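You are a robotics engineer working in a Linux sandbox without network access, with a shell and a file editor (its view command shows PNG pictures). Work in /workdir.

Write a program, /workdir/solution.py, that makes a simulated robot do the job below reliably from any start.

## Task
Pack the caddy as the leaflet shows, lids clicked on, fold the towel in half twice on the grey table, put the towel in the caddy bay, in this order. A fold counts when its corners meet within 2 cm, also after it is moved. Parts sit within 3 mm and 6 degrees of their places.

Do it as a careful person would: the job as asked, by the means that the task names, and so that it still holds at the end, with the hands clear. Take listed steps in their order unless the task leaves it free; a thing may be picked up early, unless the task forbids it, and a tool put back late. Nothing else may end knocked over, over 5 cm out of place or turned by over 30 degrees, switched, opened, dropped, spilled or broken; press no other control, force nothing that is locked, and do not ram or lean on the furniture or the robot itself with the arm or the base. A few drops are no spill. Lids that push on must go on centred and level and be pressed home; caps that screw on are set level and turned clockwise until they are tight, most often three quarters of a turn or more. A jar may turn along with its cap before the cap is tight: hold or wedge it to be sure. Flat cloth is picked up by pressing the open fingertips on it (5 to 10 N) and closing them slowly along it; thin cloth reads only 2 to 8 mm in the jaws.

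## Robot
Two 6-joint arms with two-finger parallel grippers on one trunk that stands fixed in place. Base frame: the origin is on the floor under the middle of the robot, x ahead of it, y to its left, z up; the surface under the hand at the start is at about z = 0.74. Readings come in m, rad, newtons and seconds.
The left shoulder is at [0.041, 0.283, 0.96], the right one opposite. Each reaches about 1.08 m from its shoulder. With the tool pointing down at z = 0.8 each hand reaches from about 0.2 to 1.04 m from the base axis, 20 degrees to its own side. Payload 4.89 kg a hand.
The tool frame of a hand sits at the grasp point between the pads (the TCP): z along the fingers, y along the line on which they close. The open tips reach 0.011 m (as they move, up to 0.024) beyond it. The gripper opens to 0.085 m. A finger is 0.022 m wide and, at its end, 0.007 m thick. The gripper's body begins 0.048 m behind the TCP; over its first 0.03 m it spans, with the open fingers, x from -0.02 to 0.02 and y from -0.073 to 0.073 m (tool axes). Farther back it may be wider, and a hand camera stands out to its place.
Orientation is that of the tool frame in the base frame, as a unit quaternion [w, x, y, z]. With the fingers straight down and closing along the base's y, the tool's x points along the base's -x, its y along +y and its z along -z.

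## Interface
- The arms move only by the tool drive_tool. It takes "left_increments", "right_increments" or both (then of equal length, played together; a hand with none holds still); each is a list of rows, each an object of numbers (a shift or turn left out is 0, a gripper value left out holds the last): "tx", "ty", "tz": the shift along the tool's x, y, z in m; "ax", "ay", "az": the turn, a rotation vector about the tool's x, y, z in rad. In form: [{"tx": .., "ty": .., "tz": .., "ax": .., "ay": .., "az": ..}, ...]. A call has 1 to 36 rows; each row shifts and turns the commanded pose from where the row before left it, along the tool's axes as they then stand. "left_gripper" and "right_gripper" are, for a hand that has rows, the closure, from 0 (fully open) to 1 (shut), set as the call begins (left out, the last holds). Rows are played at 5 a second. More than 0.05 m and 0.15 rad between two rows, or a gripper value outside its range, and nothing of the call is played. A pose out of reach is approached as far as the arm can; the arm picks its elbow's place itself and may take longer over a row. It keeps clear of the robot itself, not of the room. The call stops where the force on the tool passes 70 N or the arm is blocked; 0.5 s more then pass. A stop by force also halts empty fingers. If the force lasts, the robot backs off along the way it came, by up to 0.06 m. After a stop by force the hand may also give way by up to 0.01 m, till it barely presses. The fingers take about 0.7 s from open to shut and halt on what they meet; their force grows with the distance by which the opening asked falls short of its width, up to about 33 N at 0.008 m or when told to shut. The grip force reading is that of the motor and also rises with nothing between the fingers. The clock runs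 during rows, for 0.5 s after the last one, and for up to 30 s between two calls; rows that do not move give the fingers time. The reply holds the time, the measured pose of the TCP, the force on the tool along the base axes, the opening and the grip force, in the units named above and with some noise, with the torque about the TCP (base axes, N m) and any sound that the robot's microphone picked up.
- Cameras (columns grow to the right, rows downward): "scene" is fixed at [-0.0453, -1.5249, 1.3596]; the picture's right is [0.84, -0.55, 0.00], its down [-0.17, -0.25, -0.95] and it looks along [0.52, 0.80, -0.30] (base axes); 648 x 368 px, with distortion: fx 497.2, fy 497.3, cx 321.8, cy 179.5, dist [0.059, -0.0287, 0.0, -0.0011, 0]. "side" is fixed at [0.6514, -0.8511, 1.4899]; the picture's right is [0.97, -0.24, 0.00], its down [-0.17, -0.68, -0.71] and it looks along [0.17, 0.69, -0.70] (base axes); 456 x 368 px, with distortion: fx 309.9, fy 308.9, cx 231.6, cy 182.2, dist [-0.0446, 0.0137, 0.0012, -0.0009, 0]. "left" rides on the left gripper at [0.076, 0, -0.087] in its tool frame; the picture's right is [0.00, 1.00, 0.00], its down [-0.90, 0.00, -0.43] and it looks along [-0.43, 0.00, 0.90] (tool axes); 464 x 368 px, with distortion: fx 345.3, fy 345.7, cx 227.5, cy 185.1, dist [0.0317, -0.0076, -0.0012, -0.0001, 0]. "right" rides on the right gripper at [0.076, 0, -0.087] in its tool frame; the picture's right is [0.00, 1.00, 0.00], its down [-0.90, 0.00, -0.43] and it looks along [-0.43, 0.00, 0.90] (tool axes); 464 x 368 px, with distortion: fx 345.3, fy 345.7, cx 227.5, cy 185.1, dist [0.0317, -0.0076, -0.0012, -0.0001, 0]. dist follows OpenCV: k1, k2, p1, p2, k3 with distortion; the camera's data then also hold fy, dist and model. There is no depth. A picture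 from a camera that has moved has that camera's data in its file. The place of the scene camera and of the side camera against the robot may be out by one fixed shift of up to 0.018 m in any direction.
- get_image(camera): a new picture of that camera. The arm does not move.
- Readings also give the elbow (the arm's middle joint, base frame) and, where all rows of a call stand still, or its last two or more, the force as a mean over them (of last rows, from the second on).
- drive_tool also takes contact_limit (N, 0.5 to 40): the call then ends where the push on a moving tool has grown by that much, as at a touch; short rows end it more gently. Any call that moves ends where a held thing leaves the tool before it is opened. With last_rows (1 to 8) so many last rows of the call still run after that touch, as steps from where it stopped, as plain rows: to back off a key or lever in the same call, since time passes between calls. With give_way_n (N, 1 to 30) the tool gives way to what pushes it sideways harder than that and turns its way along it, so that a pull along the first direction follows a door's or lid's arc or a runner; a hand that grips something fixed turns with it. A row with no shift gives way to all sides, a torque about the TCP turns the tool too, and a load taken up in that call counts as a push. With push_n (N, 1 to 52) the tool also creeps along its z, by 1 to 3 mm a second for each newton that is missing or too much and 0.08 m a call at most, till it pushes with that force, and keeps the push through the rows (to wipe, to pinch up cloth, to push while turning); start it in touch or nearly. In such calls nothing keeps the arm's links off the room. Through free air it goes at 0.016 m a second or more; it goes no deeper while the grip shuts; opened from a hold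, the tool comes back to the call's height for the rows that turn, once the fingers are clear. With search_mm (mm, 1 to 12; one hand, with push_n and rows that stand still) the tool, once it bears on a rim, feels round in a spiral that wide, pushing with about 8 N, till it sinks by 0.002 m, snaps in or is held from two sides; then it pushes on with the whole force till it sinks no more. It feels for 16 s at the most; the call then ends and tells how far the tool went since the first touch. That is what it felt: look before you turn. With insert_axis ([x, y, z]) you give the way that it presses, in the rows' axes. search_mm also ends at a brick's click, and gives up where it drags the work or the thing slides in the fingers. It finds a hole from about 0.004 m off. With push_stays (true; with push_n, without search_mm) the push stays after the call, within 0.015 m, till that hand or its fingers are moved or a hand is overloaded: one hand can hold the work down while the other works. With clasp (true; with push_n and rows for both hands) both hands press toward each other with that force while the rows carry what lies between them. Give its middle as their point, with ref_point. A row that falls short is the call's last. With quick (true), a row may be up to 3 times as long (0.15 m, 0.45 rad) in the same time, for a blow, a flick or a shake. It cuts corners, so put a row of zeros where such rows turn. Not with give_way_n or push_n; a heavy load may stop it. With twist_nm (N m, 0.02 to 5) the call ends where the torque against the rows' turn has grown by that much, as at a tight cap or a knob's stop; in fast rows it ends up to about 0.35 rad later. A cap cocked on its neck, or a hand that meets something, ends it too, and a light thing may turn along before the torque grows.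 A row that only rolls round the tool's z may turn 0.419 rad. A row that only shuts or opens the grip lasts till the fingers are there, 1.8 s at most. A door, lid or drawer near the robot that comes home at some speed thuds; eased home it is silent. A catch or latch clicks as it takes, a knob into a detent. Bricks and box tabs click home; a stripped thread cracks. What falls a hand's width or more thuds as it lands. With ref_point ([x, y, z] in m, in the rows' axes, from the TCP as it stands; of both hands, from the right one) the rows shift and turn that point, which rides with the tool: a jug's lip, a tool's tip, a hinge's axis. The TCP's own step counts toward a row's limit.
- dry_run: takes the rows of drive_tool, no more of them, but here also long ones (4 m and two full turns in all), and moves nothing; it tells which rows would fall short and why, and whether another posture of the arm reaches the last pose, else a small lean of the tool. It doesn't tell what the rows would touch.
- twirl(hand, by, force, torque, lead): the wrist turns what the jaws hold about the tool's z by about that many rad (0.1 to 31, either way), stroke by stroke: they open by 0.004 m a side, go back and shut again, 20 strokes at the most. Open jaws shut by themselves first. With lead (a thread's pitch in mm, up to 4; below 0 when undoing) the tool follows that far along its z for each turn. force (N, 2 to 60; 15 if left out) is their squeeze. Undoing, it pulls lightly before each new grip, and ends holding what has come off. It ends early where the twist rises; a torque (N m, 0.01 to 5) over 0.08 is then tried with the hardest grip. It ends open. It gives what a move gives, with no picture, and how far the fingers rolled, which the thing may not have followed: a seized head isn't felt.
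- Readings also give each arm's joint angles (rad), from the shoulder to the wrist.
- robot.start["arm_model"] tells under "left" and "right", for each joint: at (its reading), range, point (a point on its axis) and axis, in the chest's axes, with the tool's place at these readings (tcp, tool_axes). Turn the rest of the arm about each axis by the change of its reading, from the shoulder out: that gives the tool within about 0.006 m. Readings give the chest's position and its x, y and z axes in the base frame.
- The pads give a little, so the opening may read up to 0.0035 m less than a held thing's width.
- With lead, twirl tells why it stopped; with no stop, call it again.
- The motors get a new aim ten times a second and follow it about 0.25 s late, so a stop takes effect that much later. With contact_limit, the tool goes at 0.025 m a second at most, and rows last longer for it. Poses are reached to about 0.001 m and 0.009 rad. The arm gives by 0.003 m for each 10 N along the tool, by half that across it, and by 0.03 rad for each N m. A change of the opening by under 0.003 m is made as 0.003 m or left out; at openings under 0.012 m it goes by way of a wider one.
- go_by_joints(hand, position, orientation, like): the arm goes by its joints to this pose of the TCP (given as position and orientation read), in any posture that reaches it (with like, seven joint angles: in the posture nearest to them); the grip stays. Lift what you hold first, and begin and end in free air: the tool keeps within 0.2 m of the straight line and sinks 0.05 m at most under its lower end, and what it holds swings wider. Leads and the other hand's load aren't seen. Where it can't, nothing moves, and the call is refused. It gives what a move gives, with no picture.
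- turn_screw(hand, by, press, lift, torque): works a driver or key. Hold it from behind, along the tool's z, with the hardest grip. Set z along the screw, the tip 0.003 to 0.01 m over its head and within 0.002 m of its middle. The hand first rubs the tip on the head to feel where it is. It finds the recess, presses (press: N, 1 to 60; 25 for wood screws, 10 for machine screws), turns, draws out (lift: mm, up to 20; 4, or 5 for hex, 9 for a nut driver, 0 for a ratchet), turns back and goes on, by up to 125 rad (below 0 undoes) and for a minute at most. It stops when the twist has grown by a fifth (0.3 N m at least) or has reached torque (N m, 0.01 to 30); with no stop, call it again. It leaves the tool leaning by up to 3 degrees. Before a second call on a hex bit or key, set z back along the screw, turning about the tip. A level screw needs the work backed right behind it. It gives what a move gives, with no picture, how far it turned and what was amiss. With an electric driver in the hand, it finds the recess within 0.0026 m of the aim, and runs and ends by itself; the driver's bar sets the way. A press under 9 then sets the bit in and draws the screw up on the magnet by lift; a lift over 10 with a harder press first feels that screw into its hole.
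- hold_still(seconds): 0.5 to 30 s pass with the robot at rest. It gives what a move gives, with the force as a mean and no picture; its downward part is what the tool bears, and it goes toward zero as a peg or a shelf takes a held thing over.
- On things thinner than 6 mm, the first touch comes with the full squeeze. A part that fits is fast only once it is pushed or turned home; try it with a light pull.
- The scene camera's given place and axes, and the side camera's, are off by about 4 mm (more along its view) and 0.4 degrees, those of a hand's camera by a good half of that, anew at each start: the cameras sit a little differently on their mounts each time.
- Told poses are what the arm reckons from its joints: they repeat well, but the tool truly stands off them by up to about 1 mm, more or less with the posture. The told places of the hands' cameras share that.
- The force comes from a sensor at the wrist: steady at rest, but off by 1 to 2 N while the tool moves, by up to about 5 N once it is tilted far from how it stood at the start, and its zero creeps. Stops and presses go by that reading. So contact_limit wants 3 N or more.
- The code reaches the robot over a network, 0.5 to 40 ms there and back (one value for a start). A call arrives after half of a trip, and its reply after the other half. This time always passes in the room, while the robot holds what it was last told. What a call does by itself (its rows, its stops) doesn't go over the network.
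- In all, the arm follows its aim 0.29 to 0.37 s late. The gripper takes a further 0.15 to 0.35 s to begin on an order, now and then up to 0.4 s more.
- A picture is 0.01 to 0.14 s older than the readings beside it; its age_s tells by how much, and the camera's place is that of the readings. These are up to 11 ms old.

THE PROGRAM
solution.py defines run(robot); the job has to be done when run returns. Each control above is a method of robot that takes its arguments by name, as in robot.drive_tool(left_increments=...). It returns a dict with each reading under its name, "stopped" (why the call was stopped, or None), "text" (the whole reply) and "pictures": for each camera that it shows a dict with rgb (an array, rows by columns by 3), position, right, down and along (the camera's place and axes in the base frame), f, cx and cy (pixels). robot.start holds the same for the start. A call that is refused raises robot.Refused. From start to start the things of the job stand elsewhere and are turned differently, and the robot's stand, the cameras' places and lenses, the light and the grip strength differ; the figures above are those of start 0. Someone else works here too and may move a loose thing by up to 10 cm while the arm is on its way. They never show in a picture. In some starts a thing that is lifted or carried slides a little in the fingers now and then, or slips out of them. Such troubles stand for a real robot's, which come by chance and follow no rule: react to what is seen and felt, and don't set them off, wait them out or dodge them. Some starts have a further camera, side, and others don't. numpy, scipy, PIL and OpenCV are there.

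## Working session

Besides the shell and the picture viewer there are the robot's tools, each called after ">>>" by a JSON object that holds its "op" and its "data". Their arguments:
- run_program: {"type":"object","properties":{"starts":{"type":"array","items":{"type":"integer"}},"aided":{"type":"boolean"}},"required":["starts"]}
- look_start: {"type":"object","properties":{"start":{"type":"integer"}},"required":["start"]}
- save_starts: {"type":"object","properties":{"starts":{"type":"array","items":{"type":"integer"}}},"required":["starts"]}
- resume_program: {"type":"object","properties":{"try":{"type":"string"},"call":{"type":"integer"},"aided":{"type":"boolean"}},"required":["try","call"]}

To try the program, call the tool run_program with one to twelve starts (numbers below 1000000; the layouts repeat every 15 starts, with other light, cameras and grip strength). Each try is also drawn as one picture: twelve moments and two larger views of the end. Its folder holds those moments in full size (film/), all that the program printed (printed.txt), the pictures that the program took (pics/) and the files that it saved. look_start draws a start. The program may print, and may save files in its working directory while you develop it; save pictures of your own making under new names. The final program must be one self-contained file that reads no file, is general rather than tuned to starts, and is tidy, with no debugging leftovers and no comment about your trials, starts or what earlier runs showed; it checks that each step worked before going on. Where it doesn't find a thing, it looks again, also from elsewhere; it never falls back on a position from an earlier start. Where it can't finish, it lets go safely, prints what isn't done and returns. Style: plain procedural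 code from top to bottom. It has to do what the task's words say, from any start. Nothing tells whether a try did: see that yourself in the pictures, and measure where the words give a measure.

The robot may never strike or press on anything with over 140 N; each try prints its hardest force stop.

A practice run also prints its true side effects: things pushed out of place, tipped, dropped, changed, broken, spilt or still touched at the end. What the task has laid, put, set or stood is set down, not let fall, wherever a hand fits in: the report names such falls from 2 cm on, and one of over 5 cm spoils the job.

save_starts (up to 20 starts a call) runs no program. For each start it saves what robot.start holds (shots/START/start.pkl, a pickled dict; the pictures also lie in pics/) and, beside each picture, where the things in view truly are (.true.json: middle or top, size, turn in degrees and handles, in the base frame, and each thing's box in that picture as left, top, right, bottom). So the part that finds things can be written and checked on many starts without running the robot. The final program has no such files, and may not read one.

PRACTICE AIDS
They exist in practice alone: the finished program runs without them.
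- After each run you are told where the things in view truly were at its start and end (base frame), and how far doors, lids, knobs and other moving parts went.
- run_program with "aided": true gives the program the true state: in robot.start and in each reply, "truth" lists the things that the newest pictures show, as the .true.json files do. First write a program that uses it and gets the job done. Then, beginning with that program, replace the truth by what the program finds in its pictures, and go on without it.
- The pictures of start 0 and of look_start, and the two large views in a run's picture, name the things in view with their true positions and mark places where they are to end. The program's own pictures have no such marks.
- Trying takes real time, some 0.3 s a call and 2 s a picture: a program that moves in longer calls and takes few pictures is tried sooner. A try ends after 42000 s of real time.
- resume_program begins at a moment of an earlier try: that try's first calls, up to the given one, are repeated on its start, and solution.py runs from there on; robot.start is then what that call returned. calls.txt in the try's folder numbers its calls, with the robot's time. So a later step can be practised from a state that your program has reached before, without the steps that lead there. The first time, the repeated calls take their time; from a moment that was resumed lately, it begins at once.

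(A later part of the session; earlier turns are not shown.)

>>> {"op": "run_program", "data": {"starts": [144,145,146,147,148,149,150,151,152,153,154,155]}}

```text
start 144: the program ran to its end; ended at 1055 s after 545 calls; force stops 0; side effects: none; picture: runs/033_start144/film.png
truly, at the start (base frame, m): training caddy middle [0.75, -0.524, 0.77], turned -89.0 degrees; caddy divider middle [0.965, -0.424, 0.782], turned -90.0 degrees; caddy divider middle [0.965, -0.46, 0.782], turned -90.0 degrees; caddy divider middle [0.965, -0.496, 0.782], turned -90.0 degrees; black stopwatch middle [0.886, -0.768, 0.75], turned 74.0 degrees; sports bottle middle [0.857, -0.064, 0.81], turned 41.0 degrees; sports bottle middle [0.923, -0.272, 0.81], turned -129.0 degrees; sports bottle middle [0.995, -0.119, 0.81], turned -101.0 degrees; sports bottle middle [1.016, 0.011, 0.81], turned -29.0 degrees; bottle lid middle [0.723, -0.012, 0.757], turned -169.0 degrees; bottle lid middle [0.73, -0.138, 0.757], turned 172.0 degrees; bottle lid middle [0.823, -0.276, 0.757], turned -6.0 degrees; bottle lid middle [0.652, -0.223, 0.757], turned -81.0 degrees; towel middle [0.788, 0.179, 0.757], its own corners [[0.855, 0.273, 0.744], [0.87, 0.116, 0.742], [0.766, 0.089, 0.79], [0.622, 0.268, 0.743]], 41% lying open; grey table top [0.945, -0.225, 0.74], turned -90.0 degrees; caddy bay top [0.716, -0.497, 0.744], turned -89.0 degrees
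truly, at the end (base frame, m): training caddy middle [0.748, -0.525, 0.77], turned -89.0 degrees; caddy divider middle [0.842, -0.429, 0.782], turned -89.0 degrees; caddy divider middle [0.843, -0.496, 0.782], turned -89.0 degrees; caddy divider middle [0.844, -0.564, 0.782], turned -89.0 degrees; black stopwatch middle [0.69, -0.663, 0.754], turned -89.0 degrees; sports bottle middle [0.842, -0.395, 0.814], turned 29.0 degrees; sports bottle middle [0.842, -0.463, 0.814], turned -124.0 degrees; sports bottle middle [0.845, -0.53, 0.814], turned -110.0 degrees; sports bottle middle [0.844, -0.598, 0.814], turned 23.0 degrees; bottle lid middle [0.842, -0.395, 0.889], turned 171.0 degrees; bottle lid middle [0.842, -0.463, 0.889], turned 161.0 degrees; bottle lid middle [0.845, -0.53, 0.889], turned -5.0 degrees; bottle lid middle [0.844, -0.598, 0.889], turned -86.0 degrees; towel middle [0.726, -0.499, 0.758], its own corners [[0.772, -0.61, 0.759], [0.771, -0.606, 0.753], [0.774, -0.603, 0.747], [0.774, -0.608, 0.767]], 25% lying open; grey table top [0.945, -0.225, 0.74], turned -90.0 degrees; caddy bay top [0.714, -0.498, 0.744], turned -89.0 degrees
Trying again: the yellow bottle slipped out of the fingers
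Trying again: the orange bottle slipped out of the fingers

start 145: the program ran to its end; ended at 1078 s after 611 calls; force stops 0; side effects: none; picture: runs/033_start145/film.png
truly, at the start (base frame, m): training caddy middle [0.764, -0.369, 0.77], turned -91.0 degrees; caddy divider middle [0.965, -0.274, 0.782], turned -90.0 degrees; caddy divider middle [0.965, -0.31, 0.782], turned -90.0 degrees; caddy divider middle [0.965, -0.346, 0.782], turned -90.0 degrees; black stopwatch middle [0.961, -0.437, 0.75], turned -22.0 degrees; sports bottle middle [0.864, -0.087, 0.81], turned 76.0 degrees; sports bottle middle [0.869, 0.178, 0.81], turned -94.0 degrees; sports bottle middle [1.033, 0.132, 0.81], turned 143.0 degrees; sports bottle middle [0.851, 0.008, 0.81], turned -10.0 degrees; bottle lid middle [0.733, -0.128, 0.757], turned 131.0 degrees; bottle lid middle [0.732, 0.019, 0.757], turned -66.0 degrees; bottle lid middle [0.953, -0.116, 0.757], turned -127.0 degrees; bottle lid middle [0.967, 0.043, 0.757], turned -169.0 degrees; towel middle [0.797, 0.349, 0.756], its own corners [[0.841, 0.455, 0.743], [0.896, 0.293, 0.743], [0.783, 0.316, 0.778], [0.61, 0.401, 0.743]], 42% lying open; grey table top [0.945, -0.075, 0.74], turned -90.0 degrees; caddy bay top [0.731, -0.341, 0.744], turned -91.0 degrees
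truly, at the end (base frame, m): training caddy middle [0.763, -0.369, 0.77], turned -92.0 degrees; caddy divider middle [0.861, -0.276, 0.782], turned -91.0 degrees; caddy divider middle [0.858, -0.344, 0.782], turned -92.0 degrees; caddy divider middle [0.856, -0.412, 0.782], turned -92.0 degrees; black stopwatch middle [0.701, -0.503, 0.754], turned -91.0 degrees; sports bottle middle [0.86, -0.241, 0.814], turned 60.0 degrees; sports bottle middle [0.859, -0.311, 0.814], turned -124.0 degrees; sports bottle middle [0.857, -0.378, 0.814], turned 115.0 degrees; sports bottle middle [0.856, -0.446, 0.814], turned -33.0 degrees; bottle lid middle [0.86, -0.241, 0.889], turned 117.0 degrees; bottle lid middle [0.859, -0.311, 0.889], turned -81.0 degrees; bottle lid middle [0.857, -0.378, 0.889], turned -134.0 degrees; bottle lid middle [0.856, -0.446, 0.889], turned 166.0 degrees; towel middle [0.741, -0.339, 0.758], its own corners [[0.783, -0.455, 0.758], [0.783, -0.443, 0.752], [0.784, -0.446, 0.747], [0.782, -0.447, 0.775]], 26% lying open; grey table top [0.945, -0.075, 0.74], turned -90.0 degrees; caddy bay top [0.73, -0.34, 0.744], turned -92.0 degrees
Trying again: the grey divider slipped out of the fingers
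Trying again: the divider doesn't enter its slot
Trying again: the divider doesn't enter its slot

start 146: the program ran to its end; ended at 902 s after 492 calls; force stops 0; side effects: none; picture: runs/033_start146/film.png
truly, at the start (base frame, m): training caddy middle [0.778, -0.333, 0.77], turned -88.0 degrees; caddy divider middle [0.965, -0.224, 0.782], turned -90.0 degrees; caddy divider middle [0.965, -0.26, 0.782], turned -90.0 degrees; caddy divider middle [0.965, -0.296, 0.782], turned -90.0 degrees; black stopwatch middle [0.886, -0.586, 0.75], turned -71.0 degrees; sports bottle middle [0.977, -0.112, 0.81], turned -65.0 degrees; sports bottle middle [0.662, 0.051, 0.81], turned -147.0 degrees; sports bottle middle [0.831, 0.045, 0.81], turned -83.0 degrees; sports bottle middle [0.963, 0.119, 0.81], turned -25.0 degrees; bottle lid middle [0.842, 0.18, 0.757], turned 168.0 degrees; bottle lid middle [0.788, -0.094, 0.757], turned -141.0 degrees; bottle lid middle [0.693, 0.184, 0.757], turned -128.0 degrees; bottle lid middle [0.879, -0.054, 0.757], turned 169.0 degrees; towel middle [0.835, 0.397, 0.757], its own corners [[0.86, 0.486, 0.743], [0.942, 0.344, 0.746], [0.829, 0.284, 0.783], [0.651, 0.443, 0.743]], 40% lying open; grey table top [0.945, -0.025, 0.74], turned -90.0 degrees; caddy bay top [0.743, -0.307, 0.744], turned -88.0 degrees
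truly, at the end (base frame, m): training caddy middle [0.772, -0.334, 0.77], turned -88.0 degrees; caddy divider middle [0.863, -0.235, 0.782], turned -88.0 degrees; caddy divider middle [0.865, -0.302, 0.782], turned -88.0 degrees; caddy divider middle [0.868, -0.371, 0.782], turned -88.0 degrees; black stopwatch middle [0.717, -0.473, 0.754], turned -88.0 degrees; sports bottle middle [0.861, -0.201, 0.814], turned -74.0 degrees; sports bottle middle [0.865, -0.269, 0.814], turned -175.0 degrees; sports bottle middle [0.867, -0.337, 0.814], turned -103.0 degrees; sports bottle middle [0.869, -0.405, 0.814], turned -48.0 degrees; bottle lid middle [0.861, -0.201, 0.889], turned 138.0 degrees; bottle lid middle [0.865, -0.269, 0.889], turned -58.0 degrees; bottle lid middle [0.867, -0.337, 0.889], turned -161.0 degrees; bottle lid middle [0.869, -0.405, 0.889], turned 157.0 degrees; towel middle [0.745, -0.304, 0.757], its own corners [[0.797, -0.407, 0.77], [0.799, -0.408, 0.747], [0.796, -0.413, 0.752], [0.797, -0.406, 0.761]], 26% lying open; grey table top [0.945, -0.025, 0.74], turned -90.0 degrees; caddy bay top [0.737, -0.308, 0.744], turned -88.0 degrees

start 147: the program ran to its end; ended at 703 s after 377 calls; force stops 0; side effects: none; picture: runs/033_start147/film.png
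truly, at the start (base frame, m): training caddy middle [0.761, -0.395, 0.77], turned -84.0 degrees; caddy divider middle [0.965, -0.224, 0.782], turned -90.0 degrees; caddy divider middle [0.965, -0.26, 0.782], turned -90.0 degrees; caddy divider middle [0.965, -0.296, 0.782], turned -90.0 degrees; black stopwatch middle [0.972, -0.38, 0.75], turned -154.0 degrees; sports bottle middle [0.725, -0.128, 0.81], turned -108.0 degrees; sports bottle middle [0.799, -0.015, 0.81], turned 115.0 degrees; sports bottle middle [1.038, -0.076, 0.81], turned 89.0 degrees; sports bottle middle [0.92, -0.006, 0.81], turned 98.0 degrees; bottle lid middle [0.878, 0.157, 0.757], turned -149.0 degrees; bottle lid middle [0.732, 0.133, 0.757], turned -67.0 degrees; bottle lid middle [0.675, -0.007, 0.757], turned -171.0 degrees; bottle lid middle [0.897, -0.099, 0.757], turned 44.0 degrees; towel middle [0.859, 0.318, 0.756], its own corners [[0.93, 0.416, 0.743], [0.938, 0.256, 0.743], [0.853, 0.263, 0.773], [0.692, 0.411, 0.743]], 41% lying open; grey table top [0.945, -0.025, 0.74], turned -90.0 degrees; caddy bay top [0.724, -0.372, 0.744], turned -84.0 degrees
truly, at the end (base frame, m): training caddy middle [0.757, -0.394, 0.77], turned -83.0 degrees; caddy divider middle [0.84, -0.288, 0.782], turned -83.0 degrees; caddy divider middle [0.847, -0.356, 0.782], turned -83.0 degrees; caddy divider middle [0.856, -0.423, 0.782], turned -83.0 degrees; black stopwatch middle [0.714, -0.537, 0.754], turned -83.0 degrees; sports bottle middle [0.835, -0.255, 0.814], turned -114.0 degrees; sports bottle middle [0.844, -0.322, 0.814], turned 103.0 degrees; sports bottle middle [0.852, -0.388, 0.814], turned 84.0 degrees; sports bottle middle [0.858, -0.456, 0.814], turned 86.0 degrees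; bottle lid middle [0.835, -0.255, 0.889], turned -173.0 degrees; bottle lid middle [0.844, -0.322, 0.889], turned -91.0 degrees; bottle lid middle [0.852, -0.388, 0.889], turned 173.0 degrees; bottle lid middle [0.858, -0.456, 0.889], turned 36.0 degrees; towel middle [0.73, -0.368, 0.757], its own corners [[0.788, -0.475, 0.759], [0.792, -0.468, 0.754], [0.793, -0.468, 0.747], [0.788, -0.462, 0.775]], 25% lying open; grey table top [0.945, -0.025, 0.74], turned -90.0 degrees; caddy bay top [0.72, -0.371, 0.744], turned -83.0 degrees

start 148: the program ran to its end; ended at 900 s after 494 calls; force stops 0; side effects: none; picture: runs/033_start148/film.png
truly, at the start (base frame, m): training caddy middle [0.767, -0.477, 0.77], turned -89.0 degrees; caddy divider middle [0.965, -0.424, 0.782], turned -90.0 degrees; caddy divider middle [0.965, -0.46, 0.782], turned -90.0 degrees; caddy divider middle [0.965, -0.496, 0.782], turned -90.0 degrees; black stopwatch middle [0.902, -0.708, 0.75], turned 11.0 degrees; sports bottle middle [0.904, -0.064, 0.81], turned 96.0 degrees; sports bottle middle [0.861, -0.235, 0.81], turned -55.0 degrees; sports bottle middle [0.701, -0.241, 0.81], turned 72.0 degrees; sports bottle middle [0.947, -0.193, 0.81], turned -88.0 degrees; bottle lid middle [0.777, -0.143, 0.757], turned 144.0 degrees; bottle lid middle [0.98, -0.276, 0.757], turned -65.0 degrees; bottle lid middle [0.669, -0.055, 0.757], turned -155.0 degrees; bottle lid middle [0.802, -0.037, 0.757], turned -94.0 degrees; towel middle [0.823, 0.186, 0.758], its own corners [[0.888, 0.278, 0.743], [0.902, 0.121, 0.743], [0.806, 0.122, 0.809], [0.656, 0.267, 0.743]], 39% lying open; grey table top [0.945, -0.225, 0.74], turned -90.0 degrees; caddy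 bay top [0.732, -0.45, 0.744], turned -89.0 degrees
truly, at the end (base frame, m): training caddy middle [0.766, -0.477, 0.77], turned -89.0 degrees; caddy divider middle [0.858, -0.38, 0.782], turned -89.0 degrees; caddy divider middle [0.859, -0.448, 0.782], turned -89.0 degrees; caddy divider middle [0.862, -0.516, 0.782], turned -89.0 degrees; black stopwatch middle [0.709, -0.614, 0.754], turned -88.0 degrees; sports bottle middle [0.857, -0.345, 0.814], turned 83.0 degrees; sports bottle middle [0.859, -0.414, 0.814], turned -57.0 degrees; sports bottle middle [0.859, -0.482, 0.814], turned 72.0 degrees; sports bottle middle [0.862, -0.549, 0.814], turned -93.0 degrees; bottle lid middle [0.857, -0.345, 0.889], turned 130.0 degrees; bottle lid middle [0.859, -0.414, 0.889], turned -64.0 degrees; bottle lid middle [0.859, -0.482, 0.889], turned -179.0 degrees; bottle lid middle [0.862, -0.549, 0.889], turned -110.0 degrees; towel middle [0.741, -0.448, 0.758], its own corners [[0.796, -0.55, 0.747], [0.792, -0.551, 0.771], [0.794, -0.556, 0.758], [0.794, -0.551, 0.753]], 26% lying open; grey table top [0.945, -0.225, 0.74], turned -90.0 degrees; caddy bay top [0.731, -0.451, 0.744], turned -89.0 degrees

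start 149: the program ran to its end; ended at 807 s after 430 calls; force stops 0; side effects: none; picture: runs/033_start149/film.png
truly, at the start (base frame, m): training caddy middle [0.757, -0.336, 0.77], turned -88.0 degrees; caddy divider middle [0.965, -0.274, 0.782], turned -90.0 degrees; caddy divider middle [0.965, -0.31, 0.782], turned -90.0 degrees; caddy divider middle [0.965, -0.346, 0.782], turned -90.0 degrees; black stopwatch middle [0.973, -0.444, 0.75], turned 143.0 degrees; sports bottle middle [1.017, -0.046, 0.81], turned -141.0 degrees; sports bottle middle [0.729, -0.088, 0.81], turned -31.0 degrees; sports bottle middle [0.828, -0.101, 0.81], turned 156.0 degrees; sports bottle middle [0.698, 0.025, 0.81], turned 102.0 degrees; bottle lid middle [0.998, 0.133, 0.757], turned 96.0 degrees; bottle lid middle [0.965, -0.192, 0.757], turned 130.0 degrees; bottle lid middle [0.908, 0.124, 0.757], turned 125.0 degrees; bottle lid middle [0.823, 0.002, 0.757], turned -69.0 degrees; towel middle [0.798, 0.34, 0.756], its own corners [[0.865, 0.443, 0.743], [0.878, 0.291, 0.742], [0.72, 0.183, 0.743], [0.653, 0.434, 0.743]], 41% lying open; grey table top [0.945, -0.075, 0.74], turned -90.0 degrees; caddy bay top [0.723, -0.31, 0.744], turned -88.0 degrees
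truly, at the end (base frame, m): training caddy middle [0.754, -0.336, 0.77], turned -88.0 degrees; caddy divider middle [0.846, -0.238, 0.782], turned -88.0 degrees; caddy divider middle [0.848, -0.306, 0.782], turned -88.0 degrees; caddy divider middle [0.85, -0.374, 0.782], turned -88.0 degrees; black stopwatch middle [0.699, -0.474, 0.754], turned -89.0 degrees; sports bottle middle [0.844, -0.205, 0.814], turned -153.0 degrees; sports bottle middle [0.847, -0.272, 0.814], turned -45.0 degrees; sports bottle middle [0.849, -0.34, 0.814], turned 145.0 degrees; sports bottle middle [0.851, -0.408, 0.814], turned 78.0 degrees; bottle lid middle [0.844, -0.205, 0.889], turned 74.0 degrees; bottle lid middle [0.847, -0.272, 0.889], turned 127.0 degrees; bottle lid middle [0.849, -0.34, 0.889], turned 97.0 degrees; bottle lid middle [0.851, -0.408, 0.889], turned -88.0 degrees; towel middle [0.729, -0.309, 0.757], its own corners [[0.79, -0.404, 0.753], [0.787, -0.411, 0.756], [0.787, -0.411, 0.762], [0.788, -0.417, 0.751]], 26% lying open; grey table top [0.945, -0.075, 0.74], turned -90.0 degrees; caddy bay top [0.719, -0.31, 0.744], turned -88.0 degrees

start 150: the program ran to its end; ended at 775 s after 419 calls; force stops 0; side effects: none; picture: runs/033_start150/film.png
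truly, at the start (base frame, m): training caddy middle [0.761, -0.401, 0.77], turned -96.0 degrees; caddy divider middle [0.965, -0.324, 0.782], turned -90.0 degrees; caddy divider middle [0.965, -0.36, 0.782], turned -90.0 degrees; caddy divider middle [0.965, -0.396, 0.782], turned -90.0 degrees; black stopwatch middle [0.979, -0.492, 0.75], turned 51.0 degrees; sports bottle middle [0.974, -0.049, 0.81], turned -85.0 degrees; sports bottle middle [0.888, 0.075, 0.81], turned -27.0 degrees; sports bottle middle [0.688, -0.097, 0.81], turned 63.0 degrees; sports bottle middle [0.865, -0.153, 0.81], turned 165.0 degrees; bottle lid middle [0.695, 0.067, 0.757], turned -177.0 degrees; bottle lid middle [0.953, -0.163, 0.757], turned 137.0 degrees; bottle lid middle [0.793, 0.036, 0.757], turned -35.0 degrees; bottle lid middle [0.786, -0.068, 0.757], turned 29.0 degrees; towel middle [0.829, 0.267, 0.755], its own corners [[0.89, 0.35, 0.743], [0.908, 0.199, 0.743], [0.805, 0.198, 0.796], [0.672, 0.371, 0.743]], 42% lying open; grey table top [0.945, -0.125, 0.74], turned -90.0 degrees; caddy bay top [0.73, -0.37, 0.744], turned -96.0 degrees
truly, at the end (base frame, m): training caddy middle [0.76, -0.402, 0.77], turned -96.0 degrees; caddy divider middle [0.865, -0.317, 0.782], turned -96.0 degrees; caddy divider middle [0.857, -0.385, 0.782], turned -97.0 degrees; caddy divider middle [0.85, -0.453, 0.782], turned -97.0 degrees; black stopwatch middle [0.685, -0.53, 0.754], turned -96.0 degrees; sports bottle middle [0.868, -0.283, 0.814], turned -106.0 degrees; sports bottle middle [0.862, -0.351, 0.814], turned -58.0 degrees; sports bottle middle [0.854, -0.418, 0.814], turned 40.0 degrees; sports bottle middle [0.846, -0.486, 0.814], turned 149.0 degrees;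 bottle lid middle [0.868, -0.283, 0.889], turned 148.0 degrees; bottle lid middle [0.862, -0.351, 0.889], turned 122.0 degrees; bottle lid middle [0.854, -0.418, 0.889], turned -64.0 degrees; bottle lid middle [0.846, -0.486, 0.889], turned 6.0 degrees; towel middle [0.739, -0.372, 0.758], its own corners [[0.769, -0.488, 0.758], [0.772, -0.485, 0.753], [0.775, -0.481, 0.747], [0.773, -0.482, 0.774]], 25% lying open; grey table top [0.945, -0.125, 0.74], turned -90.0 degrees; caddy bay top [0.73, -0.371, 0.744], turned -96.0 degrees

start 151: the program ran to its end; ended at 828 s after 454 calls; force stops 0; side effects: none; picture: runs/033_start151/film.png
truly, at the start (base frame, m): training caddy middle [0.761, -0.446, 0.77], turned -94.0 degrees; caddy divider middle [0.965, -0.374, 0.782], turned -90.0 degrees; caddy divider middle [0.965, -0.41, 0.782], turned -90.0 degrees; caddy divider middle [0.965, -0.446, 0.782], turned -90.0 degrees; black stopwatch middle [0.991, -0.564, 0.75], turned 61.0 degrees; sports bottle middle [1.068, 0.045, 0.81], turned -91.0 degrees; sports bottle middle [1.016, -0.297, 0.81], turned 11.0 degrees; sports bottle middle [0.755, 0.022, 0.81], turned 39.0 degrees; sports bottle middle [0.969, -0.03, 0.81], turned -19.0 degrees; bottle lid middle [0.688, -0.177, 0.757], turned 40.0 degrees; bottle lid middle [0.868, -0.135, 0.757], turned -15.0 degrees; bottle lid middle [0.775, -0.079, 0.757], turned 149.0 degrees; bottle lid middle [0.83, -0.22, 0.757], turned -128.0 degrees; towel middle [0.798, 0.245, 0.756], its own corners [[0.873, 0.335, 0.746], [0.881, 0.179, 0.743], [0.746, 0.131, 0.762], [0.642, 0.351, 0.743]], 42% lying open; grey table top [0.945, -0.175, 0.74], turned -90.0 degrees; caddy bay top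 [0.73, -0.416, 0.744], turned -94.0 degrees
truly, at the end (base frame, m): training caddy middle [0.761, -0.446, 0.77], turned -94.0 degrees; caddy divider middle [0.863, -0.358, 0.782], turned -95.0 degrees; caddy divider middle [0.858, -0.426, 0.782], turned -95.0 degrees; caddy divider middle [0.852, -0.494, 0.782], turned -95.0 degrees; black stopwatch middle [0.69, -0.576, 0.754], turned -95.0 degrees; sports bottle middle [0.865, -0.324, 0.814], turned -112.0 degrees; sports bottle middle [0.861, -0.392, 0.814], turned 10.0 degrees; sports bottle middle [0.854, -0.458, 0.814], turned 7.0 degrees; sports bottle middle [0.85, -0.528, 0.814], turned -38.0 degrees; bottle lid middle [0.865, -0.324, 0.889], turned 25.0 degrees; bottle lid middle [0.861, -0.392, 0.889], turned -29.0 degrees; bottle lid middle [0.854, -0.458, 0.889], turned 128.0 degrees; bottle lid middle [0.85, -0.528, 0.889], turned -92.0 degrees; towel middle [0.74, -0.411, 0.758], its own corners [[0.778, -0.522, 0.759], [0.78, -0.519, 0.752], [0.782, -0.524, 0.747], [0.777, -0.52, 0.774]], 25% lying open; grey table top [0.945, -0.175, 0.74], turned -90.0 degrees; caddy bay top [0.729, -0.416, 0.744], turned -94.0 degrees
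Trying again: the yellow bottle slipped out of the fingers

start 152: the program ran to its end; ended at 203 s after 119 calls; force stops 0; side effects: none; picture: runs/033_start152/film.png
truly, at the start (base frame, m): training caddy middle [0.769, -0.433, 0.77], turned -94.0 degrees; caddy divider middle [0.965, -0.324, 0.782], turned -90.0 degrees; caddy divider middle [0.965, -0.36, 0.782], turned -90.0 degrees; caddy divider middle [0.965, -0.396, 0.782], turned -90.0 degrees; black stopwatch middle [0.969, -0.593, 0.75], turned -96.0 degrees; sports bottle middle [0.823, 0.06, 0.81], turned 23.0 degrees; sports bottle middle [0.989, -0.079, 0.81], turned 21.0 degrees; sports bottle middle [0.656, -0.04, 0.81], turned -32.0 degrees; sports bottle middle [1.054, 0.056, 0.81], turned 107.0 degrees; bottle lid middle [0.668, 0.045, 0.757], turned 158.0 degrees; bottle lid middle [0.77, -0.057, 0.757], turned -74.0 degrees; bottle lid middle [0.918, -0.171, 0.757], turned -143.0 degrees; bottle lid middle [0.69, -0.134, 0.757], turned -141.0 degrees; towel middle [0.854, 0.268, 0.756], its own corners [[0.921, 0.364, 0.743], [0.934, 0.206, 0.743], [0.834, 0.229, 0.787], [0.688, 0.36, 0.743]], 41% lying open; grey table top [0.945, -0.125, 0.74], turned -90.0 degrees; caddy bay top [0.737, -0.403, 0.744], turned -94.0 degrees
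truly, at the end (base frame, m): training caddy middle [0.769, -0.433, 0.77], turned -94.0 degrees; caddy divider middle [0.965, -0.324, 0.782], turned -90.0 degrees; caddy divider middle [0.965, -0.36, 0.782], turned -90.0 degrees; caddy divider middle [0.88, -0.498, 0.775], turned 7.0 degrees; black stopwatch middle [0.969, -0.593, 0.75], turned -96.0 degrees; sports bottle middle [0.823, 0.06, 0.81], turned 23.0 degrees; sports bottle middle [0.989, -0.079, 0.81], turned 21.0 degrees; sports bottle middle [0.656, -0.04, 0.81], turned -32.0 degrees; sports bottle middle [1.054, 0.056, 0.81], turned 107.0 degrees; bottle lid middle [0.668, 0.045, 0.757], turned 158.0 degrees; bottle lid middle [0.77, -0.057, 0.757], turned -74.0 degrees; bottle lid middle [0.918, -0.171, 0.757], turned -143.0 degrees; bottle lid middle [0.69, -0.134, 0.757], turned -141.0 degrees; towel middle [0.854, 0.268, 0.756], its own corners [[0.921, 0.364, 0.743], [0.934, 0.206, 0.743], [0.834, 0.229, 0.787], [0.688, 0.36, 0.743]], 41% lying open; grey table top [0.945, -0.125, 0.74], turned -90.0 degrees; caddy bay top [0.737, -0.403, 0.744], turned -94.0 degrees
Trying again: the grey divider slipped out of the fingers
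Trying again: the fingers met something at the grey divider
Trying again: the fingers met something at the grey divider
Trying again: the fingers met something at the grey divider
Trying again: the fingers met something at the grey divider
Stopped: gave up after several tries
Not done: putting in the dividers; putting in the bottles; clicking the lids on; putting in the stopwatch; folding the towel and laying it in the bay

start 153: the program ran to its end; ended at 783 s after 428 calls; force stops 0; side effects: none; picture: runs/033_start153/film.png
truly, at the start (base frame, m): training caddy middle [0.77, -0.474, 0.77], turned -87.0 degrees; caddy divider middle [0.965, -0.374, 0.782], turned -90.0 degrees; caddy divider middle [0.965, -0.41, 0.782], turned -90.0 degrees; caddy divider middle [0.965, -0.446, 0.782], turned -90.0 degrees; black stopwatch middle [0.973, -0.536, 0.75], turned 9.0 degrees; sports bottle middle [0.858, -0.229, 0.81], turned 112.0 degrees; sports bottle middle [1.034, 0.133, 0.81], turned 106.0 degrees; sports bottle middle [0.951, -0.066, 0.81], turned -102.0 degrees; sports bottle middle [0.956, -0.201, 0.81], turned -54.0 degrees; bottle lid middle [0.831, -0.035, 0.757], turned -54.0 degrees; bottle lid middle [0.725, -0.146, 0.757], turned -106.0 degrees; bottle lid middle [0.737, -0.227, 0.757], turned -169.0 degrees; bottle lid middle [0.691, -0.051, 0.757], turned -165.0 degrees; towel middle [0.816, 0.234, 0.756], its own corners [[0.887, 0.331, 0.744], [0.895, 0.172, 0.743], [0.808, 0.181, 0.785], [0.65, 0.316, 0.743]], 40% lying open; grey table top [0.945, -0.175, 0.74], turned -90.0 degrees; caddy bay top [0.735, -0.448, 0.744], turned -87.0 degrees
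truly, at the end (base frame, m): training caddy middle [0.77, -0.473, 0.77], turned -88.0 degrees; caddy divider middle [0.861, -0.374, 0.782], turned -88.0 degrees; caddy divider middle [0.864, -0.441, 0.782], turned -88.0 degrees; caddy divider middle [0.866, -0.509, 0.782], turned -88.0 degrees; black stopwatch middle [0.716, -0.611, 0.754], turned -87.0 degrees; sports bottle middle [0.86, -0.338, 0.814], turned 110.0 degrees; sports bottle middle [0.861, -0.408, 0.814], turned 77.0 degrees; sports bottle middle [0.865, -0.475, 0.814], turned -113.0 degrees; sports bottle middle [0.867, -0.544, 0.814], turned -58.0 degrees; bottle lid middle [0.86, -0.338, 0.889], turned -70.0 degrees; bottle lid middle [0.861, -0.408, 0.889], turned -148.0 degrees; bottle lid middle [0.865, -0.475, 0.889], turned -172.0 degrees; bottle lid middle [0.867, -0.544, 0.889], turned -165.0 degrees; towel middle [0.747, -0.443, 0.758], its own corners [[0.798, -0.554, 0.76], [0.798, -0.547, 0.753], [0.8, -0.546, 0.747], [0.796, -0.546, 0.776]], 26% lying open; grey table top [0.945, -0.175, 0.74], turned -90.0 degrees; caddy bay top [0.735, -0.447, 0.744], turned -88.0 degrees

start 154: the program ran to its end; ended at 725 s after 412 calls; force stops 0; side effects: none; picture: runs/033_start154/film.png
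truly, at the start (base frame, m): training caddy middle [0.77, -0.477, 0.77], turned -90.0 degrees; caddy divider middle [0.965, -0.424, 0.782], turned -90.0 degrees; caddy divider middle [0.965, -0.46, 0.782], turned -90.0 degrees; caddy divider middle [0.965, -0.496, 0.782], turned -90.0 degrees; black stopwatch middle [0.901, -0.753, 0.75], turned -17.0 degrees; sports bottle middle [0.914, -0.261, 0.81], turned -102.0 degrees; sports bottle middle [0.927, 0.035, 0.81], turned -37.0 degrees; sports bottle middle [1.006, -0.257, 0.81], turned 91.0 degrees; sports bottle middle [0.946, -0.064, 0.81], turned 97.0 degrees; bottle lid middle [0.69, -0.228, 0.757], turned 74.0 degrees; bottle lid middle [0.664, -0.039, 0.757], turned -147.0 degrees; bottle lid middle [0.849, -0.073, 0.757], turned -64.0 degrees; bottle lid middle [0.798, -0.2, 0.757], turned 117.0 degrees; towel middle [0.789, 0.164, 0.756], its own corners [[0.856, 0.259, 0.744], [0.876, 0.1, 0.743], [0.751, 0.115, 0.81], [0.619, 0.256, 0.743]], 42% lying open; grey table top [0.945, -0.225, 0.74], turned -90.0 degrees; caddy bay top [0.736, -0.449, 0.744], turned -90.0 degrees
truly, at the end (base frame, m): training caddy middle [0.769, -0.475, 0.77], turned -90.0 degrees; caddy divider middle [0.863, -0.38, 0.782], turned -90.0 degrees; caddy divider middle [0.864, -0.448, 0.782], turned -90.0 degrees; caddy divider middle [0.863, -0.516, 0.782], turned -90.0 degrees; black stopwatch middle [0.711, -0.612, 0.754], turned -90.0 degrees; sports bottle middle [0.863, -0.345, 0.814], turned -105.0 degrees; sports bottle middle [0.863, -0.413, 0.814], turned -57.0 degrees; sports bottle middle [0.863, -0.481, 0.814], turned 90.0 degrees; sports bottle middle [0.864, -0.55, 0.814], turned 82.0 degrees;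 bottle lid middle [0.863, -0.345, 0.889], turned 68.0 degrees; bottle lid middle [0.863, -0.413, 0.889], turned -168.0 degrees; bottle lid middle [0.863, -0.481, 0.889], turned -78.0 degrees; bottle lid middle [0.864, -0.55, 0.889], turned 110.0 degrees; towel middle [0.743, -0.447, 0.757], its own corners [[0.788, -0.557, 0.761], [0.792, -0.553, 0.756], [0.793, -0.555, 0.747], [0.79, -0.547, 0.776]], 25% lying open; caddy bay top [0.735, -0.448, 0.744], turned -90.0 degrees

start 155: the program ran to its end; ended at 858 s after 484 calls; force stops 0; side effects: none; picture: runs/033_start155/film.png
truly, at the start (base frame, m): training caddy middle [0.775, -0.338, 0.77], turned -90.0 degrees; caddy divider middle [0.965, -0.274, 0.782], turned -90.0 degrees; caddy divider middle [0.965, -0.31, 0.782], turned -90.0 degrees; caddy divider middle [0.965, -0.346, 0.782], turned -90.0 degrees; black stopwatch middle [0.81, -0.577, 0.75], turned 104.0 degrees; sports bottle middle [0.992, -0.093, 0.81], turned -69.0 degrees; sports bottle middle [0.966, 0.038, 0.81], turned -141.0 degrees; sports bottle middle [0.867, -0.088, 0.81], turned 94.0 degrees; sports bottle middle [0.706, -0.121, 0.81], turned 110.0 degrees; bottle lid middle [0.917, 0.169, 0.757], turned -11.0 degrees; bottle lid middle [0.67, 0.022, 0.757], turned 123.0 degrees; bottle lid middle [0.837, 0.047, 0.757], turned -20.0 degrees; bottle lid middle [0.78, -0.032, 0.757], turned 0.0 degrees; towel middle [0.795, 0.348, 0.756], its own corners [[0.863, 0.45, 0.744], [0.872, 0.287, 0.743], [0.744, 0.201, 0.743], [0.622, 0.431, 0.743]], 44% lying open; grey table top [0.945, -0.075, 0.74], turned -90.0 degrees; caddy bay top [0.741, -0.31, 0.744], turned -90.0 degrees
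truly, at the end (base frame, m): training caddy middle [0.774, -0.338, 0.77], turned -90.0 degrees; caddy divider middle [0.869, -0.242, 0.782], turned -90.0 degrees; caddy divider middle [0.869, -0.31, 0.782], turned -90.0 degrees; caddy divider middle [0.869, -0.378, 0.782], turned -90.0 degrees; black stopwatch middle [0.713, -0.474, 0.754], turned -89.0 degrees; sports bottle middle [0.869, -0.208, 0.814], turned -80.0 degrees; sports bottle middle [0.87, -0.276, 0.814], turned -160.0 degrees; sports bottle middle [0.869, -0.343, 0.814], turned 81.0 degrees; sports bottle middle [0.868, -0.413, 0.814], turned 96.0 degrees; bottle lid middle [0.869, -0.208, 0.889], turned -41.0 degrees; bottle lid middle [0.87, -0.276, 0.889], turned 101.0 degrees; bottle lid middle [0.869, -0.343, 0.889], turned -42.0 degrees; bottle lid middle [0.868, -0.413, 0.889], turned -21.0 degrees; towel middle [0.746, -0.305, 0.758], its own corners [[0.797, -0.408, 0.768], [0.801, -0.412, 0.747], [0.793, -0.415, 0.752], [0.79, -0.412, 0.761]], 26% lying open; grey table top [0.945, -0.075, 0.74], turned -90.0 degrees; caddy bay top [0.74, -0.31, 0.744], turned -90.0 degrees
```

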